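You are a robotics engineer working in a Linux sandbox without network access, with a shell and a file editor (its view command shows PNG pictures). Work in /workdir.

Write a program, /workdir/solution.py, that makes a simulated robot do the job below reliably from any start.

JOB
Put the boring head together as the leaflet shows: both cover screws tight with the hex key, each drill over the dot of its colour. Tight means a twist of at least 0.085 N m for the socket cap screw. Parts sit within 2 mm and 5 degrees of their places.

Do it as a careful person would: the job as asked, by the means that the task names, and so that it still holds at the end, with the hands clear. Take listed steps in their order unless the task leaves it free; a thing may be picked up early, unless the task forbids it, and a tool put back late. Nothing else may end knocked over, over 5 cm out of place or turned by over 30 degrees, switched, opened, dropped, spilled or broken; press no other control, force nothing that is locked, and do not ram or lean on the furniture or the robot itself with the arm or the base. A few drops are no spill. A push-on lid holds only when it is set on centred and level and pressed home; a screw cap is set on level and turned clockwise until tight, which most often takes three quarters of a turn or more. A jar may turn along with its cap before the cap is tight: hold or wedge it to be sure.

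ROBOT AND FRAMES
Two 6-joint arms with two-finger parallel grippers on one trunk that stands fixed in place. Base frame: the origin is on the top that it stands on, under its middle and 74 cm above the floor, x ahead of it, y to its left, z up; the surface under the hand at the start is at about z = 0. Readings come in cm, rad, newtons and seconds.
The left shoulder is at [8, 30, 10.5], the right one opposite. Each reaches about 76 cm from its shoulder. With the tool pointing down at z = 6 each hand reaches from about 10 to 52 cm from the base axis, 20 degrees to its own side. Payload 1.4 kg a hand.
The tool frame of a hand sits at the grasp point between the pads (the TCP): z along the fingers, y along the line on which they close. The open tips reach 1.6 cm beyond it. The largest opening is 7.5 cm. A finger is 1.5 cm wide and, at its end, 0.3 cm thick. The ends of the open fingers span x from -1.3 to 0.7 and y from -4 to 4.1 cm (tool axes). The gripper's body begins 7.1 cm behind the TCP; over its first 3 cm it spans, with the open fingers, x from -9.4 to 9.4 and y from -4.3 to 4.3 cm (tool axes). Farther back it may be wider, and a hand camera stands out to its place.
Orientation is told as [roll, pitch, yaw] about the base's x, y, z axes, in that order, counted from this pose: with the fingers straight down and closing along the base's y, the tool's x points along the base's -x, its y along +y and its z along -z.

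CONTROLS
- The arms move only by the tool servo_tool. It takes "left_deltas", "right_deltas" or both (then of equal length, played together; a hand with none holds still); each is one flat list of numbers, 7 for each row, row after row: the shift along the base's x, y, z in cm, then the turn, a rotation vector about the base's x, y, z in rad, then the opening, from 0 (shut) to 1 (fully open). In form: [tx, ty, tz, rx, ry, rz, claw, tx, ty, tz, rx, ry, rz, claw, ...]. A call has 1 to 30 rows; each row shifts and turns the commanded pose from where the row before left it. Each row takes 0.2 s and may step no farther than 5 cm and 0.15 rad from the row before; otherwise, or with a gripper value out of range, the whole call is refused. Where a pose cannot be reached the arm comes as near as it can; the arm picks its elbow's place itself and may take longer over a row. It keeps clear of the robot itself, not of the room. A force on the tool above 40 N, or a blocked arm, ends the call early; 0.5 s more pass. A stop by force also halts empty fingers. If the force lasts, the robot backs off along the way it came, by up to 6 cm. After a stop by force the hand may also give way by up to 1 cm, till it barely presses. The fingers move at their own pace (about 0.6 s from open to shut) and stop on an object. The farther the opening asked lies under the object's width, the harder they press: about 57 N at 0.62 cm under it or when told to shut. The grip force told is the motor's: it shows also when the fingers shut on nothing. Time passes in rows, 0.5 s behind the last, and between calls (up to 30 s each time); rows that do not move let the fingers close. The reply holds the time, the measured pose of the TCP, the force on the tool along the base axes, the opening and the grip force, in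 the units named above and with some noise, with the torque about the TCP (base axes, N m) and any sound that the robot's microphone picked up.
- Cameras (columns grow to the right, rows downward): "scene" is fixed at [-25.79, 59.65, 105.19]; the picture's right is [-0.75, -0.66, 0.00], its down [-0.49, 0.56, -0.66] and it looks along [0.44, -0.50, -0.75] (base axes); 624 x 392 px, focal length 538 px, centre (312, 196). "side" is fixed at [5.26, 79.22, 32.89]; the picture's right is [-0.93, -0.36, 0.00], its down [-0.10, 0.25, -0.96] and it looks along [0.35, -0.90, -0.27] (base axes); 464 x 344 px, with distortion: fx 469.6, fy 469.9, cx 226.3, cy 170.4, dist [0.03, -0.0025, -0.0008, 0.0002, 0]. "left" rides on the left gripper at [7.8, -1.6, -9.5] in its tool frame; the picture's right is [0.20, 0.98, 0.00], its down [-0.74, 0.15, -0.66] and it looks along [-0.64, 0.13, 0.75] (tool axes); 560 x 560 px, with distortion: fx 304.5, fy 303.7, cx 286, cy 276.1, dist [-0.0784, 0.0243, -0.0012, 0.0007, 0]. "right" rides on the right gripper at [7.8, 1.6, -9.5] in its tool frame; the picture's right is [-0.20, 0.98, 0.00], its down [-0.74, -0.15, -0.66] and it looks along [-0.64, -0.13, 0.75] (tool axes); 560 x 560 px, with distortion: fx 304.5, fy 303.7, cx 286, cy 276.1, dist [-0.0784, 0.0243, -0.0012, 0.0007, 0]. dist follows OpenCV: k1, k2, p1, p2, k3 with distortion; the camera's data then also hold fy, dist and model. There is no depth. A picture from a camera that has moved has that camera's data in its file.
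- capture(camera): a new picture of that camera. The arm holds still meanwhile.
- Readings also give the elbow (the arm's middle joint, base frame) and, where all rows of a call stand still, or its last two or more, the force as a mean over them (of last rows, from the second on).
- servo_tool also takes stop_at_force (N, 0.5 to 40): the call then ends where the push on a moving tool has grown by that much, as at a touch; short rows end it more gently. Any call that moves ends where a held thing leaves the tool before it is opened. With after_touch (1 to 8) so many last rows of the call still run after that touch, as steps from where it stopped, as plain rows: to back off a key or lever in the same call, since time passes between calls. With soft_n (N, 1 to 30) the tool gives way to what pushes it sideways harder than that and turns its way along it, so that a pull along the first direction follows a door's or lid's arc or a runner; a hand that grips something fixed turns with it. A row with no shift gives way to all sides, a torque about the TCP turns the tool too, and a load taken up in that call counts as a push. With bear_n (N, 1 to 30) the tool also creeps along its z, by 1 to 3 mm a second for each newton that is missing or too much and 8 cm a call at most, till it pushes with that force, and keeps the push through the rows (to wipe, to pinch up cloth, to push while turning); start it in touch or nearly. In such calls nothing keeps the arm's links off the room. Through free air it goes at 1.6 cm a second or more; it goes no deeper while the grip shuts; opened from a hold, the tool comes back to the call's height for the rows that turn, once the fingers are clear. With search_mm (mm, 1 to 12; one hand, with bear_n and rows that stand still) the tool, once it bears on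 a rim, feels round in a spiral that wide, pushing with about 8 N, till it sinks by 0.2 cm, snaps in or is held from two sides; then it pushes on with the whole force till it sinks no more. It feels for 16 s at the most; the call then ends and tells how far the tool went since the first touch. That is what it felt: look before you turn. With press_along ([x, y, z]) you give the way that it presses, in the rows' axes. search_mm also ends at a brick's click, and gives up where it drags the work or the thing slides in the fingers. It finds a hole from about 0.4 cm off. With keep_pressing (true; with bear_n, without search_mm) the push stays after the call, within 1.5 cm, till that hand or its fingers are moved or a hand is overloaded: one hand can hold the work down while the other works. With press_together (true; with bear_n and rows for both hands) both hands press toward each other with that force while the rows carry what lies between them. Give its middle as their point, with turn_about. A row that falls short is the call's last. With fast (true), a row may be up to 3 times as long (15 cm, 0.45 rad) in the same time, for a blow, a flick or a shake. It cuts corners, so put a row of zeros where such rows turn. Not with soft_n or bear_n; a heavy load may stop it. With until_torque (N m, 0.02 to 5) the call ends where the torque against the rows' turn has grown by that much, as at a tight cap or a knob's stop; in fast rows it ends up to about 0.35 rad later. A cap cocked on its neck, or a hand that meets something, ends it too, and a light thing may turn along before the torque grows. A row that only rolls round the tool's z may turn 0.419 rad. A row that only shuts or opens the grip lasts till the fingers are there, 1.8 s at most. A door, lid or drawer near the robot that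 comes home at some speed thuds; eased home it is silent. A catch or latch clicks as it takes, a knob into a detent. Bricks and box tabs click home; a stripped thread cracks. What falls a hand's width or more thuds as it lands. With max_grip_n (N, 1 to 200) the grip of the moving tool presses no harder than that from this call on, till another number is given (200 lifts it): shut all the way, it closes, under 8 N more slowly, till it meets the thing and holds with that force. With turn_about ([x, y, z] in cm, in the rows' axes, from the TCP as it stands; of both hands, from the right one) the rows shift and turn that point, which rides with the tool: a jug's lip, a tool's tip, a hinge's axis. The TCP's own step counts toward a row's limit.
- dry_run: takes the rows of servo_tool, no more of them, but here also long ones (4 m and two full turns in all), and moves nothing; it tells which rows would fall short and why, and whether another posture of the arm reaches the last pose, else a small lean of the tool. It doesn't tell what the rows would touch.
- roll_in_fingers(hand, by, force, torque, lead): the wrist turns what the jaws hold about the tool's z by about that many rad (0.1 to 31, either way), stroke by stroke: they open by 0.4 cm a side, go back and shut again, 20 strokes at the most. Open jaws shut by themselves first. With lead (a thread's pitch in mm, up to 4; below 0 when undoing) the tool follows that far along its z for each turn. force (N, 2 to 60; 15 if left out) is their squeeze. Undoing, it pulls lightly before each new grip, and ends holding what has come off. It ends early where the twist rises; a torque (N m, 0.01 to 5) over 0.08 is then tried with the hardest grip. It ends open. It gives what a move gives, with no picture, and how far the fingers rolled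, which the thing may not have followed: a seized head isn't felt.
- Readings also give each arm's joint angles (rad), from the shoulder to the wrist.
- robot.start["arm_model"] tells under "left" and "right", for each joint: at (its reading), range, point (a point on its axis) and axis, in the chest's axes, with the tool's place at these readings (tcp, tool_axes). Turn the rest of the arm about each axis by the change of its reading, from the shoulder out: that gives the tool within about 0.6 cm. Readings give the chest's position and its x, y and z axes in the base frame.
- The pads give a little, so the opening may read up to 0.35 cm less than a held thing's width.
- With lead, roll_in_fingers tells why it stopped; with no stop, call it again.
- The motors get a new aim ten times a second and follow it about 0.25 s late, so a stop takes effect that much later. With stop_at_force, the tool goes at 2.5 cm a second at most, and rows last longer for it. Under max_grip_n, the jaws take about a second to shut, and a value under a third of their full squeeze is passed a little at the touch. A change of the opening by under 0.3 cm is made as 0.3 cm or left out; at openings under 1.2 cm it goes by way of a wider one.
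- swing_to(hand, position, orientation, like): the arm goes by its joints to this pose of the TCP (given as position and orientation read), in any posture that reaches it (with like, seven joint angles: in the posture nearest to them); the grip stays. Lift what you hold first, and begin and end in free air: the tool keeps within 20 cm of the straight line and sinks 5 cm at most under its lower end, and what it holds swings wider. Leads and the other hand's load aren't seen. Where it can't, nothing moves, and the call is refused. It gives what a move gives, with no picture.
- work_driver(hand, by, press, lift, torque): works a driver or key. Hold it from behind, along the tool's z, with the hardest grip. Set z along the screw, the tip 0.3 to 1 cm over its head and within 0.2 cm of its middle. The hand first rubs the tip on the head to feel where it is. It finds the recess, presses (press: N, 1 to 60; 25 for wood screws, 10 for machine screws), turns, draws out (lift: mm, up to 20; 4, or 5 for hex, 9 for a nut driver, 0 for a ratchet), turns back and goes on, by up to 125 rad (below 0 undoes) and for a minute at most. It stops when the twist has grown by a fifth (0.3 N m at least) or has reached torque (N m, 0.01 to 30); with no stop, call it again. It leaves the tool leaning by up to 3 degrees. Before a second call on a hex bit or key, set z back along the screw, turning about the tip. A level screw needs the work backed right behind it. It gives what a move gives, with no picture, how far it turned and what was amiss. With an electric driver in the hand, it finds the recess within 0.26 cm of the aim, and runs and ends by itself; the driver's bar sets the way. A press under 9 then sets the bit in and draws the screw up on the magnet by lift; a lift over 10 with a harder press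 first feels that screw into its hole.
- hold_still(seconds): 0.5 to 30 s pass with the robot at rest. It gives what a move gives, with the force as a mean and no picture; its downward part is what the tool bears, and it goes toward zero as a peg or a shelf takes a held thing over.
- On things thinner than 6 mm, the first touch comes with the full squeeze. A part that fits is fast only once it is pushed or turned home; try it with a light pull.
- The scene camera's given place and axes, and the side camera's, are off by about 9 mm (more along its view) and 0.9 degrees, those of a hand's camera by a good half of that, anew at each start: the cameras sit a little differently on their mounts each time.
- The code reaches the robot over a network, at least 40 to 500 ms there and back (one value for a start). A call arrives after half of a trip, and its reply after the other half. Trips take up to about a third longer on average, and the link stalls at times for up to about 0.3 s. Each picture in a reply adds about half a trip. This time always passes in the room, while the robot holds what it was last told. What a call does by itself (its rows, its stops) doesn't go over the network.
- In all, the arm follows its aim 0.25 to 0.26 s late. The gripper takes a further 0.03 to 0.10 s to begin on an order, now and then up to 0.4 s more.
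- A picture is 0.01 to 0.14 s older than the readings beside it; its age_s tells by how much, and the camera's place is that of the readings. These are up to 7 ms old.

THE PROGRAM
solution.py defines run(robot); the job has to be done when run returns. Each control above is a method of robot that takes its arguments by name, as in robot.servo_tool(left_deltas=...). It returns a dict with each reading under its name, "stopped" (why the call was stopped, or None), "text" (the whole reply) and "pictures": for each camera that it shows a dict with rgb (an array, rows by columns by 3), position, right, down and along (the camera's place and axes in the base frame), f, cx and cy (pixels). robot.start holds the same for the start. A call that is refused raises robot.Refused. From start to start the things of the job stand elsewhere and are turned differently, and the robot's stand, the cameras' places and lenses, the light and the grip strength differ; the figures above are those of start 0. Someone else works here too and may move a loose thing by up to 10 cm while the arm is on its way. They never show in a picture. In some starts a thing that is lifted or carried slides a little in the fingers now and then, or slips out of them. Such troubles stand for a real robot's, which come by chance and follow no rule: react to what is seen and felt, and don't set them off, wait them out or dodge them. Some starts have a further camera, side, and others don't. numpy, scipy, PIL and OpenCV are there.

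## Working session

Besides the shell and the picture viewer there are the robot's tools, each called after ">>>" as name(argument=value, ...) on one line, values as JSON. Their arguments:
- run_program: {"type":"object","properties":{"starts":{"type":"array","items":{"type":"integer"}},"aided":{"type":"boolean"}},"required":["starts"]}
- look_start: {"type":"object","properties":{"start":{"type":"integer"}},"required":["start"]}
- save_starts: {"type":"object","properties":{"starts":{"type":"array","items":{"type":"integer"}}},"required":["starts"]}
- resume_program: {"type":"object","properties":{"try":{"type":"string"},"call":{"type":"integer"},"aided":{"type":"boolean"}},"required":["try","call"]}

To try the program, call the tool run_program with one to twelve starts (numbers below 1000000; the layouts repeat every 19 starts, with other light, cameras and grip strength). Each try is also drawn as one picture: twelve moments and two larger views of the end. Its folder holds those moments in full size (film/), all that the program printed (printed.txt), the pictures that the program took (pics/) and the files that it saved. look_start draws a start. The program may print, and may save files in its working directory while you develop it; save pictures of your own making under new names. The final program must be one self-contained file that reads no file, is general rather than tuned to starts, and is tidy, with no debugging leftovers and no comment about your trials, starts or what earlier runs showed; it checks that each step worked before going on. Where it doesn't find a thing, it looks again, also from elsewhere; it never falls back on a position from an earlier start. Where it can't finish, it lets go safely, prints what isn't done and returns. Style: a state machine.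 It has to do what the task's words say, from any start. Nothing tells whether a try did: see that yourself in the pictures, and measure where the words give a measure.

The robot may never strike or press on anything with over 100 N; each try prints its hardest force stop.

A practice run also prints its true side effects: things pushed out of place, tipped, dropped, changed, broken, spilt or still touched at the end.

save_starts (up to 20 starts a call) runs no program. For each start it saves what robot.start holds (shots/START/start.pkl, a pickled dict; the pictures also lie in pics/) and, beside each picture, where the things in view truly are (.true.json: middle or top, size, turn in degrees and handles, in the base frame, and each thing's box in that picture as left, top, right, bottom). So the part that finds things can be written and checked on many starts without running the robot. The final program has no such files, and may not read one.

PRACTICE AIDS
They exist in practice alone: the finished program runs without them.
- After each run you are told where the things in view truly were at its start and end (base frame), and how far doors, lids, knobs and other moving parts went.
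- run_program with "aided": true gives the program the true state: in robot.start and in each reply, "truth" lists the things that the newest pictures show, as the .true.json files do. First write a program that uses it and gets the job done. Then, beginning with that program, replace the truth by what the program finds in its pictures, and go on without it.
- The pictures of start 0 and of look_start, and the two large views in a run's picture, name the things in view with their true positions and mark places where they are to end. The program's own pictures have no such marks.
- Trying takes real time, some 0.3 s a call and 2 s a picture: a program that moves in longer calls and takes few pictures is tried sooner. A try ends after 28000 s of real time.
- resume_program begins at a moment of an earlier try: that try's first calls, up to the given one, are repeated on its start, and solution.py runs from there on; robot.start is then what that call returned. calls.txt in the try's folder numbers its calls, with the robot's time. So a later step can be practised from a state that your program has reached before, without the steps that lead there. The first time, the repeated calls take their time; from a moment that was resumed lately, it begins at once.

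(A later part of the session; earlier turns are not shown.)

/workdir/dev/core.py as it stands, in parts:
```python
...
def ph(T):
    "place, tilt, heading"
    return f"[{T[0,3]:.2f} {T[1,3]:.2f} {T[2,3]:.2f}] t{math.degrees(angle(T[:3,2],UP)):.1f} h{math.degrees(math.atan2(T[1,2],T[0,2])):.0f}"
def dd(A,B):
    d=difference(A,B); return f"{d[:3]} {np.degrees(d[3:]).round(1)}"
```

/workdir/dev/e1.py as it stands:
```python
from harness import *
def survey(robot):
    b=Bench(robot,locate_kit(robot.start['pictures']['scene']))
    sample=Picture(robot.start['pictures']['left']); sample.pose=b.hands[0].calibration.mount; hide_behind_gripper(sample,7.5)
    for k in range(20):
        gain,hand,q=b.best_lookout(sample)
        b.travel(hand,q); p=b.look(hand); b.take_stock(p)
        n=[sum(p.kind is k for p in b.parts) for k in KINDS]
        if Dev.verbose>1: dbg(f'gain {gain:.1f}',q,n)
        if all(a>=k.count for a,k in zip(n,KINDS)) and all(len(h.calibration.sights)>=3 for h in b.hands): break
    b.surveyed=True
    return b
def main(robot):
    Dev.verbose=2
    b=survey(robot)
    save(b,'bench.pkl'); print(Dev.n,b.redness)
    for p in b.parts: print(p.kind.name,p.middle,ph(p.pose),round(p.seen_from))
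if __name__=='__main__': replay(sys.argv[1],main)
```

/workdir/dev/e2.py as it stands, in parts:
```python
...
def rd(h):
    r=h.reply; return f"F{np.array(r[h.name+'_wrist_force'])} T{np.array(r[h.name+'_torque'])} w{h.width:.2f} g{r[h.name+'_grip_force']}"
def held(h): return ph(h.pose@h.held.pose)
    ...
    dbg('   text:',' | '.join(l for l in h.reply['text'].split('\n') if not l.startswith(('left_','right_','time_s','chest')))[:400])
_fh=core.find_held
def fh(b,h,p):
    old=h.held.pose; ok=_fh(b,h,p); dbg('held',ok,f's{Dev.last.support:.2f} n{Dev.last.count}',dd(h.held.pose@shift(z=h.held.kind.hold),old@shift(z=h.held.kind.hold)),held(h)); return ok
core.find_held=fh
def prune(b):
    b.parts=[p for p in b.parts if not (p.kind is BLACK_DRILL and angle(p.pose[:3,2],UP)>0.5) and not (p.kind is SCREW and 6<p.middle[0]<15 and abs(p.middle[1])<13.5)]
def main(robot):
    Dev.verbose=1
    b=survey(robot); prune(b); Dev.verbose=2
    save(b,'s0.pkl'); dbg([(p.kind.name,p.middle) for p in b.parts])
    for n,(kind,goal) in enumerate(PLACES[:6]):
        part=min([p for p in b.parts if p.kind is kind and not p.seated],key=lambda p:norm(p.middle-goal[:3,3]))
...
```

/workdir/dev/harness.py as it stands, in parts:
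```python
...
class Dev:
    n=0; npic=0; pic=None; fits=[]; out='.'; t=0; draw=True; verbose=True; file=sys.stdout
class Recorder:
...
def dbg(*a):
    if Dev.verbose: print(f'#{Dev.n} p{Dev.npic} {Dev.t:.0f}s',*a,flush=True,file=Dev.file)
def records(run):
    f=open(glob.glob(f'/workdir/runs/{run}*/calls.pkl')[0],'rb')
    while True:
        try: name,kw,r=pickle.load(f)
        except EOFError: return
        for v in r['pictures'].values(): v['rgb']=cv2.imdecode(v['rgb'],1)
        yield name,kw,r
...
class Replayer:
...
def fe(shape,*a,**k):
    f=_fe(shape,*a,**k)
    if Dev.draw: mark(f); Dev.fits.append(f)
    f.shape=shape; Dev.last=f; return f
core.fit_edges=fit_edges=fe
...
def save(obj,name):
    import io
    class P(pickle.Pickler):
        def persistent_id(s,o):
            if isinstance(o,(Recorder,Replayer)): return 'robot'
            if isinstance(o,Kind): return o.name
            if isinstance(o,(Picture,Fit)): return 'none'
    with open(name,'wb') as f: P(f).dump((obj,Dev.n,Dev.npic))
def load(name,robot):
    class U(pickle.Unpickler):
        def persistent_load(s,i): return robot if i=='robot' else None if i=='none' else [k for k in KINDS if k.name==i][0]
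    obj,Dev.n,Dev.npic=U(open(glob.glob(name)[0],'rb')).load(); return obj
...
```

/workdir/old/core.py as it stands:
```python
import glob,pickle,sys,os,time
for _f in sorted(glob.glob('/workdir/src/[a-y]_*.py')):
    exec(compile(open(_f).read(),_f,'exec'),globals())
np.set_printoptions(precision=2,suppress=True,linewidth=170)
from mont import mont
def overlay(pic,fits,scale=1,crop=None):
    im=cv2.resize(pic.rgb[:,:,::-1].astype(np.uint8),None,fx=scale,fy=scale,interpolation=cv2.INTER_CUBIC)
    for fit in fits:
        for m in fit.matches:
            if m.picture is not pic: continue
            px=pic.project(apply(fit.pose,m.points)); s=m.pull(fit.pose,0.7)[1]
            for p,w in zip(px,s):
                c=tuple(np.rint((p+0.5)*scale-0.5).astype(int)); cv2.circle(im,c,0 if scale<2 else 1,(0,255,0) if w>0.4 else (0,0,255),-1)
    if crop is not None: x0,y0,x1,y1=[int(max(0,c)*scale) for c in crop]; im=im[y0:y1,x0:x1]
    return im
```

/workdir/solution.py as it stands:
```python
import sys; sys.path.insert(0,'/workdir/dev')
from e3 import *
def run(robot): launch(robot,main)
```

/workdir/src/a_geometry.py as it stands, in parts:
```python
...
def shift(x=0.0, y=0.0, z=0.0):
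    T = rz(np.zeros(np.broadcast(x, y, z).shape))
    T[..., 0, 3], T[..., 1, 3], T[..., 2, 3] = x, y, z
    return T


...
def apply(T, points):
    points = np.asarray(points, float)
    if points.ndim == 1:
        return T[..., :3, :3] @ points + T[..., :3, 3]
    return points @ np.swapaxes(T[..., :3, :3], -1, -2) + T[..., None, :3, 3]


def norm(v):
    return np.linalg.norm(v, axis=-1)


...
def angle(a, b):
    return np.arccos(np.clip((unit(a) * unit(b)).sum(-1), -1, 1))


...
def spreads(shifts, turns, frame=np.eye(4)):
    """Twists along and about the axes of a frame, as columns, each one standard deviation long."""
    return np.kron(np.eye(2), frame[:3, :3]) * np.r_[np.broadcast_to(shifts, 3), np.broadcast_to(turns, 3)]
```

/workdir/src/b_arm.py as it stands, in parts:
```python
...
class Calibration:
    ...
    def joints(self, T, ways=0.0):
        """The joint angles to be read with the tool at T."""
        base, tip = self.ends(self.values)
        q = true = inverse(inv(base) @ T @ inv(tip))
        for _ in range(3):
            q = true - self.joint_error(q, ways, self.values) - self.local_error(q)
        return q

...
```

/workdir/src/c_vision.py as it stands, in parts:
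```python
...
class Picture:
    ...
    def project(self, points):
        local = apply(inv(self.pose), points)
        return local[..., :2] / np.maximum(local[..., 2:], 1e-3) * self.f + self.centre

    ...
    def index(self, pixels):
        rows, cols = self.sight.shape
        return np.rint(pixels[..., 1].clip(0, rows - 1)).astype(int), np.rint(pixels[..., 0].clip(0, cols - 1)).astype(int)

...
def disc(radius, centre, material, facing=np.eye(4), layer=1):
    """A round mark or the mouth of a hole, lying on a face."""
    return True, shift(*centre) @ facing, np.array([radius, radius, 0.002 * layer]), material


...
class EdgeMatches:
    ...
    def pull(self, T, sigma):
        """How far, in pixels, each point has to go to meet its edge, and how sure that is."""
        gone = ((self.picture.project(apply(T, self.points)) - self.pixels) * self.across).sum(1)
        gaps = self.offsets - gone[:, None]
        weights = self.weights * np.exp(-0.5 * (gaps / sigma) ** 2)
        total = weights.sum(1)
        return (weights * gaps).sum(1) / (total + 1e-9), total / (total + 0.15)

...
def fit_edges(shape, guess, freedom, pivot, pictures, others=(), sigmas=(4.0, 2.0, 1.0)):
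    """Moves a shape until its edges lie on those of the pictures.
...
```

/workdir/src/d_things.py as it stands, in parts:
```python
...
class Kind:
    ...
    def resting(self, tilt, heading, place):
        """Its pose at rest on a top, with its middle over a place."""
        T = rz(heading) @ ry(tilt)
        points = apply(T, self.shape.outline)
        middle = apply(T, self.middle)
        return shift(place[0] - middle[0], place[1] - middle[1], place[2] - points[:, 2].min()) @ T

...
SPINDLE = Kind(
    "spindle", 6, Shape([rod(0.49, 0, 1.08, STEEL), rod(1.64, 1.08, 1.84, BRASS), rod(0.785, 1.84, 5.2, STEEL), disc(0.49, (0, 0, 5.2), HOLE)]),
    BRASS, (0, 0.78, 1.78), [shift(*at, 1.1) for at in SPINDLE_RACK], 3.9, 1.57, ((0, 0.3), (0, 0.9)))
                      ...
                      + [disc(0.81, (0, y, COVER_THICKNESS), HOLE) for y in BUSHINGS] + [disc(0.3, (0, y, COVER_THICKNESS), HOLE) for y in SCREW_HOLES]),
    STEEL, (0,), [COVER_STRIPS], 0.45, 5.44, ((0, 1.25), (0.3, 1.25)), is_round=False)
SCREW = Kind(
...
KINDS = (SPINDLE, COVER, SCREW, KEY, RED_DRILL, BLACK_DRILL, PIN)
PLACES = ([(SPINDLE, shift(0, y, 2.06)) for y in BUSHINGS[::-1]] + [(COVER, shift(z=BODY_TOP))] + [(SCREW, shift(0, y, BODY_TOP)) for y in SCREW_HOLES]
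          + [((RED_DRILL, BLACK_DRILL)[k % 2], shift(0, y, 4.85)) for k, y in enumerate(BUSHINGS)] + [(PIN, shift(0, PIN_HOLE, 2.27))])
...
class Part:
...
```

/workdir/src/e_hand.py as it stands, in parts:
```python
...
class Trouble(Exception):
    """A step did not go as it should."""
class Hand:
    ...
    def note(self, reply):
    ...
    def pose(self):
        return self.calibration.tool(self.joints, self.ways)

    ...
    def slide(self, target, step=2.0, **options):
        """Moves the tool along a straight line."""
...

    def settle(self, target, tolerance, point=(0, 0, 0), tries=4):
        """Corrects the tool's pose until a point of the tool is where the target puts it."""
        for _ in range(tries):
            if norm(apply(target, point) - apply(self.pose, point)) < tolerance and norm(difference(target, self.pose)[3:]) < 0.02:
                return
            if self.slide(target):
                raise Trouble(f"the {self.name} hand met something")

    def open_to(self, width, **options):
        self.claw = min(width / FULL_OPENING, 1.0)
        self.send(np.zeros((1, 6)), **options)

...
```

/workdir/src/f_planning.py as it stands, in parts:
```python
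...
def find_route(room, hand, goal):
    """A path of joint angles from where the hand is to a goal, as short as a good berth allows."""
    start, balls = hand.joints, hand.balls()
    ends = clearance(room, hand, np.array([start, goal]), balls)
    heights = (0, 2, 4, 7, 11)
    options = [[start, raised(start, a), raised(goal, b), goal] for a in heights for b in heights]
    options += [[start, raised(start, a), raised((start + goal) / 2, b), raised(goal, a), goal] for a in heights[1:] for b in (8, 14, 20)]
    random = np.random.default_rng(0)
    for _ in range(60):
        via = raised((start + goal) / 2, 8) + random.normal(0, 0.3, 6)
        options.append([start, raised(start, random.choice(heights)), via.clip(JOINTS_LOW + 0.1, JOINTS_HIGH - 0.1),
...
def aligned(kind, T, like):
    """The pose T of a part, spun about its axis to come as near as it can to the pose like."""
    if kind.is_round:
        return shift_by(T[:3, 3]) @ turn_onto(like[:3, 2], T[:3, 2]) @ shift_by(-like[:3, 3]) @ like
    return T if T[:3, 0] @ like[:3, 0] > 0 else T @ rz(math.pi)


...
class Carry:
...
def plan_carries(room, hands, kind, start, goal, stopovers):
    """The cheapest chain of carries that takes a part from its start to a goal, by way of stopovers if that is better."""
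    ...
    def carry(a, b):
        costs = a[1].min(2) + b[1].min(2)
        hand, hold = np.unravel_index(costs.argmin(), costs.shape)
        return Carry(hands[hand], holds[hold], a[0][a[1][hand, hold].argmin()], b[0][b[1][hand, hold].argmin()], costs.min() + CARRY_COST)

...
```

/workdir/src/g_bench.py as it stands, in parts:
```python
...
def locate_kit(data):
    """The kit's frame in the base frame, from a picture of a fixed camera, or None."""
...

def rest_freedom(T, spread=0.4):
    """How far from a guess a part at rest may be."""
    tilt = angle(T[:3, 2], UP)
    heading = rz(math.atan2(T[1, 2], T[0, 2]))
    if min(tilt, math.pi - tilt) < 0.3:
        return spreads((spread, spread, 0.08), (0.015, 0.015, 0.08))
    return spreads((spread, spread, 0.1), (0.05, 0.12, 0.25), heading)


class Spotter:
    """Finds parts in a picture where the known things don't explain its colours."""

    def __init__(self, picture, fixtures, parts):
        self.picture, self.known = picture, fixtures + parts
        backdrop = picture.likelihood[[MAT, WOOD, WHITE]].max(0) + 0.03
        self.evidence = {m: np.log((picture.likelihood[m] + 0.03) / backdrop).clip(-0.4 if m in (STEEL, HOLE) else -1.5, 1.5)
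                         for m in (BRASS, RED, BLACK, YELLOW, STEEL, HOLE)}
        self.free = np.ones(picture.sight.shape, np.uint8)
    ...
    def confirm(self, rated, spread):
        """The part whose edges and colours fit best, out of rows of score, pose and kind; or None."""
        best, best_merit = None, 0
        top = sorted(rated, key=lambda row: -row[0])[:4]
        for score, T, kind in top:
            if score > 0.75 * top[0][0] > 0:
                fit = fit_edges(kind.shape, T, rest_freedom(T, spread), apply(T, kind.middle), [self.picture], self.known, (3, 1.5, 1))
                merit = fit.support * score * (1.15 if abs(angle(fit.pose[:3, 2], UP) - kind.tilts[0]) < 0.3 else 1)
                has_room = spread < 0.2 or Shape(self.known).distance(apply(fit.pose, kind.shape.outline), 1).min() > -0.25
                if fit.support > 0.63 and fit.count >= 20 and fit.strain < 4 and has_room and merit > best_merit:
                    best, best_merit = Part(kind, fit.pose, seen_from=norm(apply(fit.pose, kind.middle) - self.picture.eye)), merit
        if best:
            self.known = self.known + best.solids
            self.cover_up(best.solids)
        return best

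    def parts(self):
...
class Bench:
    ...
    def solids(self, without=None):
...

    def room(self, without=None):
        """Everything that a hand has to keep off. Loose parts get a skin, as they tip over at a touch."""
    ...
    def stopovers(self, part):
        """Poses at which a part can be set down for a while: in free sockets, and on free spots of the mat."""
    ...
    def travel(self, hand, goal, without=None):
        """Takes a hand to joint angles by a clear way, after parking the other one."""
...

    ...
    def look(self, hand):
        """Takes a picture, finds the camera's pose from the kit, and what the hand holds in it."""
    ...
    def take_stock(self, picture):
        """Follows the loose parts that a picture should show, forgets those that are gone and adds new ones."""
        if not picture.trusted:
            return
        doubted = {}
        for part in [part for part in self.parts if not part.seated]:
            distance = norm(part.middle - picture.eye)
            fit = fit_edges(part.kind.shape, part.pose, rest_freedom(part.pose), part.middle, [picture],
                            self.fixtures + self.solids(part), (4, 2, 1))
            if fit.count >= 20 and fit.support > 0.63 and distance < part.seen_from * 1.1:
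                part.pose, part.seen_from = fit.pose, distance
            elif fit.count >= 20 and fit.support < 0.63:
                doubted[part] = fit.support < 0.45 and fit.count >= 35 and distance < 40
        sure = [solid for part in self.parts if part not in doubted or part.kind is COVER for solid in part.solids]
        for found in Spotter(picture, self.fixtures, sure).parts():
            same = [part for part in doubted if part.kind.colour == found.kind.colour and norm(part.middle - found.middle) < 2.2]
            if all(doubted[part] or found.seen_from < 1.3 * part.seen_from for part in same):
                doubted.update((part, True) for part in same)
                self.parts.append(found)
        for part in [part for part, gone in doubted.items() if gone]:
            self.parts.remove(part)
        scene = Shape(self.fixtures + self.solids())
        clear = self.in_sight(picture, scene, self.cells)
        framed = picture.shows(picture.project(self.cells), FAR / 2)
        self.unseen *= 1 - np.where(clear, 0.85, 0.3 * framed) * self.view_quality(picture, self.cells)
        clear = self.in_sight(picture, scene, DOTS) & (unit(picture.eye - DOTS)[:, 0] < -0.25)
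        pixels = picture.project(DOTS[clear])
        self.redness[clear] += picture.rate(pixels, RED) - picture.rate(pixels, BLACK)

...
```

>>> resume_program(try="009_start3", call=68, aided=true)

```text
start 3: the program ran to its end; ended at 377 s after 109 calls; force stops 0; side effects: head spindle is still touched; picture: runs/011_start3/film.png
truly, at the start (base frame, cm): geared spindle middle [40.6, 22.2, 3.5], turned -77.0 degrees; red dowel drill middle [34.5, -18.0, 4.1], turned -90.0 degrees; geared spindle middle [44.8, 36.0, 3.5], turned -28.0 degrees; black dowel drill middle [34.5, -22.4, 4.1], turned -90.0 degrees; geared spindle middle [39.9, 29.7, 3.5], turned -78.0 degrees; red dowel drill middle [29.5, -26.8, 4.1], turned -90.0 degrees; geared spindle middle [21.6, 14.2, 3.5], turned 78.0 degrees; black dowel drill middle [29.5, -18.0, 4.1], turned -90.0 degrees; geared spindle middle [18.2, 21.3, 3.5], turned 65.0 degrees; red dowel drill middle [34.5, -26.8, 4.1], turned -90.0 degrees; geared spindle middle [16.6, 32.3, 3.5], turned 171.0 degrees; black dowel drill middle [29.5, -22.4, 4.1], turned -90.0 degrees; gear cover plate middle [43.3, 5.0, 2.2], turned -89.0 degrees; brass index pin middle [17.6, 13.8, 3.4], turned 12.0 degrees; socket cap screw middle [18.6, 1.0, 1.3], turned -141.0 degrees; socket cap screw middle [19.7, 3.8, 1.3], turned 54.0 degrees
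truly, at the end (base frame, cm): geared spindle middle [32.5, 0.2, 5.8], turned -134.0 degrees; red dowel drill middle [34.5, -18.0, 4.1], turned -90.0 degrees; geared spindle middle [44.8, 36.0, 3.5], turned -28.0 degrees; black dowel drill middle [34.5, -22.4, 4.1], turned -90.0 degrees; geared spindle middle [39.9, 29.7, 3.5], turned -78.0 degrees; red dowel drill middle [29.5, -26.8, 4.1], turned -90.0 degrees; geared spindle middle [32.6, -3.1, 4.7], turned 52.0 degrees; black dowel drill middle [29.5, -18.0, 4.1], turned -90.0 degrees; geared spindle middle [18.2, 21.3, 3.5], turned 65.0 degrees; red dowel drill middle [34.5, -26.8, 4.1], turned -90.0 degrees; geared spindle middle [16.6, 32.3, 3.5], turned 171.0 degrees; black dowel drill middle [29.5, -22.4, 4.1], turned -90.0 degrees; gear cover plate middle [43.3, 5.0, 2.2], turned -89.0 degrees; brass index pin middle [17.6, 13.8, 3.4], turned 12.0 degrees; socket cap screw middle [18.7, 1.0, 1.3], turned -141.0 degrees; socket cap screw middle [19.7, 3.8, 1.3], turned 54.0 degrees
real 577s cpu 5s calls 177 pics 30
```

```bash
cd /workdir; cut -c1-220 runs/011_start3/log.txt
```

```text
#82 p24 144s taken F[-0.9  0.  -4.2] T[ 0.   -0.02  0.01] w1.52 g50.7
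#83 p25 144s held True s0.57 n138 [ 0.   -0.   -0.03] [-0.1  0.4  0. ] [7.86 17.24 4.26] t1.6 h-14
#86 p26 148s held True s0.64 n130 [-0.02  0.    0.03] [-0.1  0.6  0. ] [-0.13 -4.68 5.49] t0.8 h-89
#92 p27 153s held True s0.57 n133 [ 0.03 -0.01 -0.04] [ 0.2 -0.4 -0.1] [-0.10 -4.84 3.39] t0.5 h64
#96 p27 157s over [-0.12 -4.75 3.43] t0.3 h-46 F[ 2.6 -2.9  0.4] T[0.01 0.06 0.03] w1.52 g51.5
#98 p27 159s press 0.1 [0.21 -4.83 3.36] t0.1 h-52 F[-0.3  0.   0.9] T[ 0.04  0.05 -0.01] w1.52 g51.0
#99 p27 160s press 0 [0.25 -4.81 3.26] t0.1 h-64 F[-0.1 -0.9  0.9] T[0.01 0.06 0.06] w1.52 g51.2
#100 p27 160s press -0.1 [0.19 -4.79 3.12] t0.1 h-62 F[ 0.8 -0.5  1.2] T[-0.01  0.07  0.04] w1.52 g51.0
#101 p27 161s press -0.2 [0.25 -4.78 3.06] t0.2 h-46 F[ 1.7 -1.7  3.7] T[ 0.04 -0.01  0.08] w1.52 g51.2
#102 p27 162s press -0.4 [0.22 -4.79 3.03] t0.1 h-54 F[ 3.3 -3.4  6.5] T[ 0.03 -0.09  0.01] w1.52 g51.5
#103 p27 163s press -0.6 [0.23 -4.80 3.00] t0.1 h-54 F[ 2.  -2.9  8.8] T[ 0.07 -0.12  0.06] w1.52 g51.4
#104 p27 164s press -0.8 [0.22 -4.79 2.95] t0.1 h142 F[ 1.7 -2.8 12.6] T[ 0.08 -0.21  0.01] w1.52 g50.9
#108 p27 184s b6 [-0.21 -4.77 3.34] t0.3 h-41 -> [-0.20 -4.87 2.01] t2.3 h-41 F[-6.3  5.6  8. ] T[-0.02 -0.17 -0.01] w1.52 g51.2 18s
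#112 p27 204s b10 [0.86 -5.58 3.27] t1.9 h138 -> [0.81 -5.63 2.97] t0.8 h-32 F[-7.2  6.9  8.3] T[ 0.08 -0.25 -0.04] w1.52 g50.8 17s
#117 p27 214s own3 [0.66 -5.00 3.06] t1.4 h146 -> [0.63 -5.03 3.04] t1.3 h139 F[ 3.4 -3.1  7.7] T[ 0.04 -0.08  0.  ] w1.52 g51.2 7s
#122 p27 224s own6 [0.25 -4.90 3.01] t0.3 h144 -> [0.31 -4.90 3.02] t0.4 h171 F[ 3.5 -3.3  7.4] T[ 0.05 -0.07  0.02] w1.52 g51.3 7s
#127 p27 234s bear [-0.08 -4.60 3.46] t0.2 h-105 -> [-0.09 -4.59 3.02] t0.3 h164 F[ 2.5 -2.   7.4] T[ 0.04 -0.07  0.01] w1.52 g51.3 7s
#129 p28 235s held True s0.57 n134 [ 0.01 -0.   -0.02] [ 0.   0.3 -0. ] [-0.07 -4.64 3.28] t0.3 h15
#132 p28 255s b6 [-0.19 -4.75 3.18] t0.1 h28 -> [0.02 -4.68 2.07] t2.5 h-7 F[-4.7  4.5  9.5] T[ 0.   -0.14 -0.04] w1.52 g50.8 18s
#136 p28 276s b10 [0.02 -4.81 3.00] t0.4 h-67 -> [0.06 -4.88 2.06] t2.1 h-46 F[-7.   7.1  9.2] T[-0.11 -0.08 -0.01] w1.52 g50.8 18s
#141 p28 286s own3 [0.24 -4.94 3.07] t1.3 h149 -> [0.19 -4.94 3.05] t1.0 h147 F[ 1.4 -1.8  4.7] T[0.09 0.15 0.  ] w1.52 g50.9 7s
#146 p28 296s own6 [0.52 -5.16 3.05] t1.9 h156 -> [0.51 -5.15 3.05] t1.5 h161 F[ 2.2 -2.1  7.6] T[ 0.06 -0.04 -0.01] w1.52 g50.9 8s
#151 p28 306s bear [0.40 -4.86 3.36] t0.6 h177 -> [0.16 -4.86 3.06] t0.5 h115 F[ 2.9 -2.2  9.4] T[ 0.04 -0.09  0.01] w1.52 g51.2 8s
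#153 p29 306s held True s0.60 n136 [ 0.06 -0.02 -0.09] [-0.2  0.8  0.1] [0.22 -4.66 3.31] t0.4 h-118
#156 p29 326s b6 [-0.01 -4.98 3.26] t0.2 h-117 -> [0.00 -4.98 3.10] t2.6 h-43 F[-4.6  4.7 11. ] T[ 0.04 -0.03 -0.07] w1.52 g51.3 17s
#160 p29 345s b10 [0.03 -5.00 3.16] t0.3 h165 -> [0.31 -5.23 3.06] t1.4 h106 F[-5.7  5.7  9. ] T[ 0.03 -0.02 -0.02] w1.52 g50.7 17s
#165 p29 355s own3 [0.30 -5.04 3.12] t0.9 h153 -> [0.36 -5.00 3.10] t1.1 h152 F[ 3.8 -3.2  8.9] T[-0.01 -0.06  0.  ] w1.52 g51.0 8s
#170 p29 365s own6 [0.18 -4.89 3.05] t0.4 h164 -> [0.17 -4.93 3.08] t0.3 h97 F[ 1.7 -1.3 11. ] T[ 0.06 -0.11  0.01] w1.52 g51.2 8s
#175 p29 375s bear [-0.04 -4.59 3.33] t0.5 h-31 -> [-0.03 -4.72 2.14] t0.6 h159 F[ 2.7 -2.6  8.1] T[ 0.15  0.   -0.03] w1.52 g50.9 8s
#177 p30 376s held True s0.60 n134 [-0.01 -0.    0.01] [ 0.  -0.2 -0. ] [-0.15 -4.61 3.25] t0.3 h-5
```

```bash
cd /workdir; head -3 runs/011_start3/calls.txt; grep -nE "^(28|96) " runs/011_start3/calls.txt; cat > dev/e3.py <<'E'
from e2 import *
def main(robot):
    Dev.verbose=1
    b,c=load('/workdir/runs/011_start3/over.pkl',robot); h=c.hand
    def tool(x,y,z): return shift(x,y,1.08+z)@c.put@inv(h.held.pose)
    def foot(): return ((h.pose@h.held.pose)[:3,3]-c.put[:3,3]-(0,0,1.08))*10
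    rng=np.random.default_rng(1)
    for trial in range(36):
        x,y=rng.uniform(-0.1,0.1,2)
        h.slide(tool(x,y,0.25)); f0=foot()
        h.slide(tool(x,y,-0.45),step=0.25,touching=True); f=foot()
        dbg('IN ' if f[2]<-2.6 else 'rim',np.array([x,y])*10,f0,f,np.array(h.reply[h.name+'_wrist_force']))
E
```

```text
1 4.0 s servo_tool
2 6.5 s servo_tool
3 6.7 s capture
28:28 62.4 s capture
96:96 157.1 s servo_tool
```

>>> resume_program(try="011_start3", call=96, aided=true)

```text
start 3: the program ran to its end; ended at 233 s after 72 calls; force stops 0; side effects: head spindle is still touched; picture: runs/012_start3/film.png
truly, at the start (base frame, cm): geared spindle middle [40.6, 22.2, 3.5], turned -77.0 degrees; red dowel drill middle [34.5, -18.0, 4.1], turned -90.0 degrees; geared spindle middle [44.8, 36.0, 3.5], turned -28.0 degrees; black dowel drill middle [34.5, -22.4, 4.1], turned -90.0 degrees; geared spindle middle [39.9, 29.7, 3.5], turned -78.0 degrees; red dowel drill middle [29.5, -26.8, 4.1], turned -90.0 degrees; geared spindle middle [21.6, 14.2, 3.5], turned 78.0 degrees; black dowel drill middle [29.5, -18.0, 4.1], turned -90.0 degrees; geared spindle middle [18.2, 21.3, 3.5], turned 65.0 degrees; red dowel drill middle [34.5, -26.8, 4.1], turned -90.0 degrees; geared spindle middle [16.6, 32.3, 3.5], turned 171.0 degrees; black dowel drill middle [29.5, -22.4, 4.1], turned -90.0 degrees; gear cover plate middle [43.3, 5.0, 2.2], turned -89.0 degrees; brass index pin middle [17.6, 13.8, 3.4], turned 12.0 degrees; socket cap screw middle [18.6, 1.0, 1.3], turned -141.0 degrees; socket cap screw middle [19.7, 3.8, 1.3], turned 54.0 degrees
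truly, at the end (base frame, cm): geared spindle middle [32.5, 0.3, 5.4], turned -134.0 degrees; red dowel drill middle [34.5, -18.0, 4.1], turned -90.0 degrees; geared spindle middle [44.8, 36.0, 3.5], turned -28.0 degrees; black dowel drill middle [34.5, -22.4, 4.1], turned -90.0 degrees; geared spindle middle [39.9, 29.7, 3.5], turned -78.0 degrees; red dowel drill middle [29.5, -26.8, 4.1], turned -90.0 degrees; geared spindle middle [32.5, -3.0, 4.7], turned 52.0 degrees; black dowel drill middle [29.5, -18.0, 4.1], turned -90.0 degrees; geared spindle middle [18.2, 21.3, 3.5], turned 65.0 degrees; red dowel drill middle [34.5, -26.8, 4.1], turned -90.0 degrees; geared spindle middle [16.6, 32.3, 3.5], turned 171.0 degrees; black dowel drill middle [29.5, -22.4, 4.1], turned -90.0 degrees; gear cover plate middle [43.3, 5.0, 2.2], turned -89.0 degrees; brass index pin middle [17.6, 13.8, 3.4], turned 12.0 degrees; socket cap screw middle [18.7, 1.0, 1.3], turned -141.0 degrees; socket cap screw middle [19.7, 3.8, 1.3], turned 54.0 degrees
real 153s cpu 1s calls 168 pics 27
```

```bash
cd /workdir; cut -d' ' -f4- runs/012_start3/log.txt | sort | cut -c1-120
```

```text
IN  [-0.34  0.58] [-0.58  0.82  0.71] [-0.54  1.26 -2.66] [ 1.9 -3.1  0.7]
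IN  [-0.38 -0.15] [ 0.13 -0.07  2.32] [-1.19  0.4  -3.61] [ 3.7 -2.6 -0.2]
IN  [-0.39 -0.09] [ 0.84 -0.27  3.73] [-0.38  1.27 -4.33] [ 2.9 -3.5  0.5]
IN  [-0.57  0.28] [-0.53  0.93  2.18] [-1.31  0.26 -3.8 ] [ 2.3 -2.3 -0.5]
IN  [-0.59 -0.48] [-0.46 -1.02  2.89] [-1.71  0.04 -3.04] [ 0.5 -0.2  1. ]
IN  [-0.62  0.6 ] [-0.8   1.33  1.45] [-0.61  0.65 -3.46] [ 4.3 -3.1 -0.1]
IN  [-0.68  0.94] [-1.15  0.8   0.67] [-0.77  0.84 -3.46] [ 1.3 -2.5  0.7]
IN  [-0.7  -0.04] [-0.   -0.61  2.44] [-1.26  0.52 -3.64] [ 1.3 -2.3  0.8]
IN  [-0.71  0.9 ] [-0.46  0.97  0.63] [-0.51  1.25 -3.63] [ 3.1 -2.7  1.2]
IN  [-0.92  0.06] [-1.36 -0.    2.88] [-1.28  0.3  -2.7 ] [ 0.3 -1.7  1.4]
IN  [0.02 0.9 ] [-1.25  0.69  2.  ] [-0.72  1.24 -3.64] [ 1.8 -1.6  0.1]
IN  [0.28 0.71] [-0.06  0.94  1.41] [-0.75  1.12 -3.47] [ 3.7 -2.2  0. ]
IN  [0.61 0.93] [0.91 1.39 2.29] [-0.51  0.99 -3.03] [ 0.3 -1.3  1.6]
rim [ 0.03 -0.77] [ 0.29 -1.14  3.89] [-0.34  0.12 -1.33] [ 3.6 -2.3  6.1]
rim [ 0.08 -0.45] [-0.36 -1.46  2.79] [-0.7   0.69 -2.19] [0.4 0.3 2.1]
rim [ 0.1  -0.94] [ 0.85 -1.3   3.87] [ 0.12 -0.24 -1.07] [ 3.5 -3.5  7.4]
rim [ 0.19 -0.48] [-0.87 -0.25  2.2 ] [-0.29  0.29 -1.74] [ 0.  -0.6  1.5]
rim [ 0.5  -0.44] [-0.09 -0.08  2.15] [-1.25 -0.05 -1.75] [-1.5  0.3  0.5]
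rim [ 0.66 -0.18] [0.09 0.05 2.38] [ 0.69 -0.12 -0.92] [-0.5  0.3  2.9]
rim [ 0.67 -0.44] [ 0.72 -0.36  3.69] [ 0.01 -0.33 -1.11] [ 4.8 -3.9  7.1]
rim [ 0.75 -0.06] [1.39 0.46 3.18] [-0.51  0.94 -2.  ] [ 0.8 -1.9  1.3]
rim [-0.03  0.96] [-0.4   0.52  2.12] [-0.29  0.88 -2.23] [ 3.4 -4.1  0.4]
rim [-0.08 -0.88] [ 0.16 -2.03  4.34] [-1.01  0.37 -2.56] [ 0.7 -1.6  1.1]
rim [-0.45 -0.99] [-0.15 -0.89  3.36] [-0.53 -0.94 -1.11] [ 3.2 -2.8  6.5]
rim [-0.62 -0.84] [-1.1  -0.75  2.13] [-0.65 -0.55 -1.02] [ 0.6 -0.8  0.7]
rim [-0.7   0.64] [-0.81  0.48  1.  ] [-0.75  0.73 -2.07] [ 2.6 -2.6  0.9]
rim [-0.73 -0.19] [-1.02  1.56  1.18] [-0.75  0.1  -1.91] [-0.8  0.3  0.4]
rim [0.02 0.51] [ 0.7  -0.14  2.97] [-0.63  1.12 -2.3 ] [ 2.8 -2.4  0.6]
rim [0.23 0.83] [-0.23  1.05  3.  ] [-1.01  0.98 -2.09] [ 1.2 -0.7  2.1]
rim [0.25 0.55] [-0.69  1.42  1.47] [ 0.09  1.36 -1.55] [-0.9  0.4  1.8]
rim [0.29 0.44] [0.26 0.47 2.27] [ 0.57 -0.12 -1.06] [ 4.3 -3.2  7.1]
rim [0.37 0.57] [0.4  0.81 3.31] [ 0.28  0.67 -1.83] [-0.4  0.6  0.8]
rim [0.51 0.08] [0.6  0.07 3.4 ] [-0.49  0.41 -2.03] [-1.2  1.2  1.1]
rim [0.68 0.02] [0.89 0.8  2.94] [ 0.69 -0.05 -0.98] [ 3.9 -2.9  6. ]
rim [0.71 0.72] [ 1.98 -0.14  5.13] [ 0.12  1.41 -1.96] [ 2.3 -2.   1.7]
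rim [0.92 0.45] [1.02 0.58 3.88] [-0.31  0.62 -1.94] [-5.   3.7 -1.5]
```

```bash
cd /workdir; python - <<'E'
s=open('src/g_bench.py').read()
a=s.index('def rest_freedom'); b=s.index('class Spotter')
s=s[:a]+'''def at_rest(kind, T, spread):
    """The pose of rest that a part near the pose T is in, and the twists by which it may differ from that."""
    tilt, heading, middle = angle(T[:3, 2], UP), math.atan2(T[1, 2], T[0, 2]), apply(T, kind.middle)
    for socket in kind.sockets:
        if kind.is_round and tilt < 0.2 and norm(apply(socket, kind.middle) - middle) < 0.45:
            return socket, spreads((0.08, 0.08, 0.03), 0.025)
    for level in (0, MAT_TOP):
        rest = kind.resting(min(kind.tilts, key=lambda t: abs(t - tilt)), heading, (*middle[:2], level))
        if kind.is_round and angle(rest[:3, 2], T[:3, 2]) < 0.2 and abs(apply(rest, kind.middle)[2] - middle[2]) < 0.3:
            return rest, spreads((spread, spread, 0.02), (0.01, 0.01, 0.6 * spread), rz(heading))
    return T, spreads((spread, spread, 0.1), (0.02, 0.02, 0.08) if tilt < 0.3 else (0.05, 0.12, 0.25), rz(heading))


def fit_resting(kind, T, spread, picture, others, sigmas):
    guess, freedom = at_rest(kind, T, spread)
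    return fit_edges(kind.shape, guess, freedom, apply(guess, kind.middle), [picture], others, sigmas)


'''+s[b:]
s=s.replace("fit = fit_edges(kind.shape, T, rest_freedom(T, spread), apply(T, kind.middle), [self.picture], self.known, (3, 1.5, 1))","fit = fit_resting(kind, T, spread, self.picture, self.known, (3, 1.5, 1))")
s=s.replace('''            fit = fit_edges(part.kind.shape, part.pose, rest_freedom(part.pose), part.middle, [picture],
                            self.fixtures + self.solids(part), (4, 2, 1))
''','''            fit = fit_resting(part.kind, part.pose, 0.4, picture, self.fixtures + self.solids(part), (4, 2, 1))
''')
s=s.replace("distance < part.seen_from * 1.1","distance < max(part.seen_from * 1.1, 20)")
s=s.replace("start, balls = hand.joints,","start, balls = hand.aim,")
open('src/g_bench.py','w').write(s)
s=open('src/f_planning.py').read()
s=s.replace("start, balls = hand.joints,","start, balls = hand.aim,")
open('src/f_planning.py','w').write(s)
E
cat > dev/dims3.py <<'E'
# apparent sizes of a standing part in close views, z pinned to the rest height
from harness import *
def views(run,kind):
    g=records(run)
    class R:
        start=next(g)[2]
        def capture(camera): return R.pic
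    b=Bench(R,locate_kit(R.start['pictures']['scene'])); Dev.draw=False
    for name,kw,r in g:
        if name!='capture':
            for h in b.hands: h.note(r)
            continue
        R.pic=r; h=[h for h in b.hands if h.name==kw['camera']][0]
        if h.width<2: continue
        p=b.look(h); b.take_stock(p)
        for q in b.parts:
            if q.kind is kind and norm(q.middle-p.eye)<19: yield p,q,b.fixtures+b.solids(q)
for run in sys.argv[1:]:
  for p,q,others in views(run,SPINDLE):
    f=fit_resting(q.kind,q.pose,0.4,p,others,(2,1,1))
    if f.count<80: continue
    m=f.matches[0]; gap,sure=m.pull(f.pose,1.2); P=m.points; r=np.hypot(P[:,0],P[:,1])
    out=apply(f.pose,P*(1.01,1.01,1)); d=((p.project(out)-p.project(apply(f.pose,P)))*m.across).sum(1)/(0.01*r)
    s=''
    for nm,k in (('bore',(r<0.5)&(P[:,2]>5)),('top',(abs(r-.785)<.01)&(P[:,2]>5.19)),('side',(abs(r-.785)<.01)&(P[:,2]<5.19)&(P[:,2]>1.85)),('base',(abs(r-.785)<.01)&(P[:,2]<1.85)),('gtop',(r>1.5)&(P[:,2]>1.83)),('gside',(r>1.5)&(P[:,2]<1.83)&(P[:,2]>1.09)),('gbot',(r>1.5)&(P[:,2]<1.09))):
        if k.sum(): s+=f' {nm} {(gap*d*sure)[k].sum()/((d*d*sure)[k].sum()+1e-9)*10:+.2f} s{sure[k].mean():.1f}'
    print(Dev.npic,f'd{norm(q.middle-p.eye):.0f} s{f.support:.2f}',s)
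E
cd dev; python dims3.py 009_start3 009_start2 | head -24
```

```text
16 d17 s0.68  bore -0.01 s0.9 top -0.30 s0.6 side +0.09 s0.8 base -0.01 s0.7 gtop +0.04 s0.8 gside +0.34 s0.8 gbot -0.05 s0.7
17 d15 s0.68  bore +0.09 s0.8 top -0.29 s0.8 side +0.08 s0.8 base -0.01 s0.6 gtop +0.02 s0.8 gside +0.40 s0.8 gbot +0.06 s0.7
19 d16 s0.64  bore -0.05 s0.9 top -0.32 s0.7 side +0.07 s0.8 base +0.07 s0.6 gtop +0.04 s0.7 gside +0.32 s0.8 gbot -0.15 s0.5
19 d17 s0.69  bore +0.01 s0.9 top -0.22 s0.7 side +0.09 s0.8 base +0.03 s0.7 gtop +0.13 s0.7 gside +0.39 s0.8 gbot -0.03 s0.6
20 d14 s0.62  bore -0.03 s0.9 top -0.29 s0.8 side +0.13 s0.8 base +0.09 s0.6 gtop +0.15 s0.7 gside +0.27 s0.7 gbot -0.00 s0.5
20 d15 s0.64  bore +0.03 s0.8 top -0.15 s0.7 side +0.09 s0.8 base +0.03 s0.7 gtop +0.10 s0.7 gside +0.43 s0.7 gbot +0.15 s0.6
22 d16 s0.64  bore +0.01 s0.9 top -0.30 s0.7 side +0.13 s0.8 base +0.03 s0.7 gtop +0.13 s0.6 gside +0.62 s0.7 gbot +0.23 s0.6
23 d14 s0.64  bore -0.02 s0.9 top -0.33 s0.7 side +0.05 s0.8 base -0.13 s0.6 gtop +0.01 s0.6 gside +0.38 s0.7 gbot +0.22 s0.6
23 d18 s0.65  bore -0.13 s0.8 top -0.05 s0.6 side +0.02 s0.8 base -0.01 s0.7 gtop -0.10 s0.7 gside +0.29 s0.8 gbot +0.07 s0.7
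25 d17 s0.65  bore +0.00 s0.8 top -0.38 s0.8 side +0.11 s0.8 base -0.05 s0.6 gtop -0.02 s0.7 gside +0.38 s0.7 gbot -0.20 s0.6
26 d14 s0.58  bore +0.03 s0.8 top -0.34 s0.7 side +0.07 s0.8 base +0.02 s0.6 gtop +0.12 s0.5 gside +0.48 s0.6 gbot -0.05 s0.5
28 d17 s0.68  bore +0.04 s0.8 top -0.43 s0.7 side +0.05 s0.8 base -0.01 s0.7 gtop +0.10 s0.8 gside +0.33 s0.8 gbot -0.40 s0.7
29 d14 s0.65  bore +0.10 s0.8 top -0.24 s0.7 side +0.19 s0.8 base +0.02 s0.7 gtop +0.19 s0.7 gside +0.46 s0.8 gbot -0.20 s0.7
38 d17 s0.65  bore +0.20 s0.9 top -0.42 s0.8 side +0.24 s0.8 base +0.11 s0.8 gtop +0.16 s0.7 gside +0.62 s0.7 gbot +0.20 s0.7
39 d14 s0.66  bore +0.17 s0.9 top -0.38 s0.8 side +0.11 s0.8 base -0.03 s0.6 gtop +0.10 s0.7 gside +0.39 s0.8 gbot +0.14 s0.7
41 d17 s0.69  bore +0.14 s0.9 top -0.38 s0.7 side +0.13 s0.8 base +0.04 s0.7 gtop +0.20 s0.8 gside +0.46 s0.7 gbot +0.11 s0.6
42 d15 s0.68  bore +0.13 s0.9 top -0.36 s0.8 side +0.12 s0.8 base +0.05 s0.6 gtop +0.07 s0.8 gside +0.41 s0.8 gbot +0.13 s0.5
```

```bash
cd /workdir; python - <<'E'
s=open('src/d_things.py').read()
s=s.replace("rod(1.64, 1.08, 1.84, BRASS), rod(0.785, 1.84, 5.2, STEEL), disc(0.49, (0, 0, 5.2), HOLE)","rod(1.66, 1.08, 1.84, BRASS), rod(0.79, 1.84, 5.17, STEEL), disc(0.49, (0, 0, 5.17), HOLE)")
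s=s.replace("shift(0, y, 2.06)","shift(0, y, 2.08)")
open('src/d_things.py','w').write(s)
E
cat > src/h_carrying.py <<'E'
# ---------------------------------------------------------------------------
# Taking a part up and setting it down
# ---------------------------------------------------------------------------

# Where, around the place of a hole, a part is tried one after another
TRIALS = [(0.0, 0.0)] * 2 + [(r * math.cos(2.4 * k), r * math.sin(2.4 * k)) for k, r in enumerate(np.linspace(0.07, 0.22, 12))]


def find_held(bench, hand, picture):
    """Refits the held part to a picture. Tells whether it is still between the fingers."""
    kind, tool = hand.held.kind, picture.pose @ inv(hand.calibration.mount)
    guess, others = tool @ hand.held.pose, bench.fixtures + bench.solids()
    firm, slid = (fit_edges(kind.shape, guess, spreads((slip, 0.03, slip), (0.008, 0.4 * slip, 0.008), tool), apply(guess, UP * kind.hold),
                            [picture], others, sigmas) for slip, sigmas in ((0.02, (2, 1)), (0.4, (12, 6, 3, 1.5, 1))))
    fit = firm if firm.support > slid.support - 0.06 and firm.strain < 5 else slid
    if fit.support > 0.45:
        hand.held.pose = inv(tool) @ fit.pose
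    return fit.support > 0.45


def look_at_held(bench, hand):
    picture = bench.look(hand)
    if not find_held(bench, hand, picture):
        raise Trouble(f"the {hand.held.kind.name} is not as it should be in the {hand.name} hand")


def take_up(bench, part, carry):
    hand, kind = carry.hand, part.kind

    def grasp(height):
        return shift(z=height) @ aligned(kind, part.pose, carry.take) @ inv(carry.hold)

    def check():
        before = part.pose
        bench.take_stock(bench.look(hand))
        if part not in bench.parts or norm(part.pose[:3, 3] - before[:3, 3]) > 1.0:
            raise Trouble(f"the {kind.name} is not where it was")

    hand.open_to(kind.opening)
    bench.travel(hand, hand.calibration.joints(grasp(kind.lift)))
    check()
    hand.settle(grasp(kind.lift), 0.25, tries=2)
    hand.move_to(grasp(0.3))
    check()
    hand.settle(grasp(0), 0.1, tries=3)
    hold = inv(hand.pose) @ aligned(kind, part.pose, carry.take)
    hand.open_to(0)
    if not -0.4 < hand.width - kind.width < 0.25:
        hand.open_to(kind.opening)
        hand.move_to(grasp(kind.lift))
        raise Trouble(f"the fingers closed to {hand.width:.2f} cm on the {kind.name}")
    hand.held = Part(kind, shift(y=-apply(hold, UP * kind.hold)[1]) @ hold)
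    bench.parts.remove(part)
    hand.move_to(shift(z=kind.lift) @ hand.pose)


def bring_over(bench, hand, T, height):
    """Brings the held part to a height straight over a pose."""
    def tool(z):
        return shift(z=z) @ T @ inv(hand.held.pose)

    look_at_held(bench, hand)
    bench.travel(hand, hand.calibration.joints(tool(hand.held.kind.lift)))
    look_at_held(bench, hand)
    hand.settle(tool(hand.held.kind.lift), 0.25, tries=2)
    hand.move_to(tool(height))
    look_at_held(bench, hand)


def insert(hand, T, depth):
    """Dips the held part at the mouth of a hole, here and there, till it sinks in, and pushes it down to the pose T."""
    def tool(x, y, z):
        return shift(x, y, z) @ T @ inv(hand.held.pose)

    def where():
        return (hand.pose @ hand.held.pose)[:3, 3] - T[:3, 3]

    for x, y in TRIALS:
        hand.move_to(tool(x, y, depth + 0.3))
        hand.move_to(tool(x, y, depth - 0.7), step=0.3, touching=True)
        if where()[2] < depth - 0.3:
            hand.move_to(tool(*where()[:2], -0.5), step=0.5, touching=True)
            if where()[2] < 0.2:
                hand.move_to(tool(*where()), touching=True)
                return
    hand.move_to(tool(0, 0, depth + 0.5))
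    raise Trouble(f"the {hand.held.kind.name} does not go in")


def let_go(bench, hand):
    """Opens the fingers, withdraws and looks at the part that was left."""
    part = Part(hand.held.kind, hand.pose @ hand.held.pose)
    hand.held = None
    hand.open_to(part.kind.opening)
    bench.parts.append(part)
    hand.move_to(shift(z=part.kind.lift) @ hand.pose)
    bench.take_stock(bench.look(hand))
    return part


E
python - <<'E'
s=open('/workdir/src/e_hand.py').read()
s=s.replace('''    def settle(self''','''    def move_to(self, target, **options):
        if self.slide(target, **options):
            raise Trouble(f"the {self.name} hand was stopped")

    def settle(self''')
s=s.replace('''            if self.slide(target):
                raise Trouble(f"the {self.name} hand met something")
''','''            self.move_to(target)
''')
open('/workdir/src/e_hand.py','w').write(s)
s=open('/workdir/dev/e2.py').read()
a=s.index('_fh=core.find_held'); b=s.index('def prune')
s=s[:a]+'''_fh=core.find_held
def fh(b,h,p):
    old=h.held.pose; ok=_fh(b,h,p); f,g=Dev.all[-2:]; k=shift(z=h.held.kind.hold)
    dbg('held',ok,f'firm s{f.support:.2f} n{f.count} e{f.strain:.1f} slid s{g.support:.2f} {dd(g.pose@k,f.pose@k)}',dd(h.held.pose@k,old@k),held(h)); return ok
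core.find_held=fh
_mv=Hand.move_to
def mv(h,T,**o):
    _mv(h,T,**o)
    if o.get('touching') and h.held: dbg('  touch',(T@h.held.pose)[:3,3],held(h),rd(h))
Hand.move_to=mv
'''+s[b:s.index('def main')]+'''def carry(b,part,goal,depth):
    c=plan_carries(b.room(part),b.hands,part.kind,part.pose,goal,b.stopovers(part))[0]; h=c.hand
    dbg('CARRY',part.kind.name,h.name,ph(part.pose),ph(c.hold),c.cost)
    take_up(b,part,c); dbg('taken',rd(h))
    bring_over(b,h,c.put,depth+0.4); save((b,c),f'over{Dev.n}.pkl')
    insert(h,c.put,depth)
    p=let_go(b,h); dbg('left',ph(p.pose),p in b.parts); p.seated=True; prune(b)
    if p not in b.parts: b.parts.append(p)
    p.pose=goal
    save(b,f's{Dev.n}.pkl')
def main(robot):
    Dev.verbose=1
    b=load('/workdir/runs/009_start3/s1.pkl',robot)
    for h in b.hands: h.aim=h.joints
    for n,(kind,goal) in list(enumerate(PLACES))[1:7]:
        part=min([p for p in b.parts if p.kind is kind and not p.seated],key=lambda p:norm(p.middle-goal[:3,3]))
        carry(b,part,goal,1.06 if kind is SPINDLE else 3.15)
'''
open('/workdir/dev/e2.py','w').write(s)
s=open('/workdir/dev/harness.py').read()
s=s.replace("f.shape=shape; Dev.last=f;","f.shape=shape; Dev.last=f; Dev.all=Dev.all[-5:]+[f];").replace("n=0; npic=0;","all=[]; n=0; npic=0;")
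open('/workdir/dev/harness.py','w').write(s)
s=open('/workdir/src/d_things.py').read()
s=s.replace("((0, 1.25), (0.3, 1.25)), is_round=False)","((0, 1.25), (0.3, 1.25)), lift=4.0, is_round=False)")
open('/workdir/src/d_things.py','w').write(s)
E
sed -i 's/from e3/from e2/' solution.py
```

```text
(no output)
```

>>> resume_program(try="009_start3", call=68, aided=true)

```text
start 3: the program ran to its end; ended at 312 s after 162 calls; force stops 0; side effects: none; picture: runs/013_start3/film.png
truly, at the start (base frame, cm): geared spindle middle [40.6, 22.2, 3.5], turned -77.0 degrees; red dowel drill middle [34.5, -18.0, 4.1], turned -90.0 degrees; geared spindle middle [44.8, 36.0, 3.5], turned -28.0 degrees; black dowel drill middle [34.5, -22.4, 4.1], turned -90.0 degrees; geared spindle middle [39.9, 29.7, 3.5], turned -78.0 degrees; red dowel drill middle [29.5, -26.8, 4.1], turned -90.0 degrees; geared spindle middle [21.6, 14.2, 3.5], turned 78.0 degrees; black dowel drill middle [29.5, -18.0, 4.1], turned -90.0 degrees; geared spindle middle [18.2, 21.3, 3.5], turned 65.0 degrees; red dowel drill middle [34.5, -26.8, 4.1], turned -90.0 degrees; geared spindle middle [16.6, 32.3, 3.5], turned 171.0 degrees; black dowel drill middle [29.5, -22.4, 4.1], turned -90.0 degrees; gear cover plate middle [43.3, 5.0, 2.2], turned -89.0 degrees; brass index pin middle [17.6, 13.8, 3.4], turned 12.0 degrees; socket cap screw middle [18.6, 1.0, 1.3], turned -141.0 degrees; socket cap screw middle [19.7, 3.8, 1.3], turned 54.0 degrees
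truly, at the end (base frame, cm): geared spindle middle [32.5, 0.2, 4.7], turned -134.0 degrees; red dowel drill middle [34.5, -18.0, 4.1], turned -90.0 degrees; geared spindle middle [32.5, 13.0, 4.7], turned -107.0 degrees; black dowel drill middle [34.5, -22.4, 4.1], turned -90.0 degrees; geared spindle middle [32.5, 6.6, 4.7], turned -156.0 degrees; red dowel drill middle [29.5, -26.8, 4.1], turned -90.0 degrees; geared spindle middle [32.5, -3.0, 4.7], turned 52.0 degrees; black dowel drill middle [29.5, -18.0, 4.1], turned -90.0 degrees; geared spindle middle [32.5, 3.4, 4.7], turned -8.0 degrees; red dowel drill middle [34.5, -26.8, 4.1], turned -90.0 degrees; geared spindle middle [32.5, 9.8, 4.7], turned -150.0 degrees; black dowel drill middle [29.5, -22.4, 4.1], turned -90.0 degrees; gear cover plate middle [32.5, 5.0, 4.5], turned -90.0 degrees; brass index pin middle [17.6, 13.8, 3.4], turned 12.0 degrees; socket cap screw middle [18.7, 1.0, 1.3], turned -141.0 degrees; socket cap screw middle [19.7, 3.8, 1.3], turned 54.0 degrees
real 357s cpu 19s calls 230 pics 58
```

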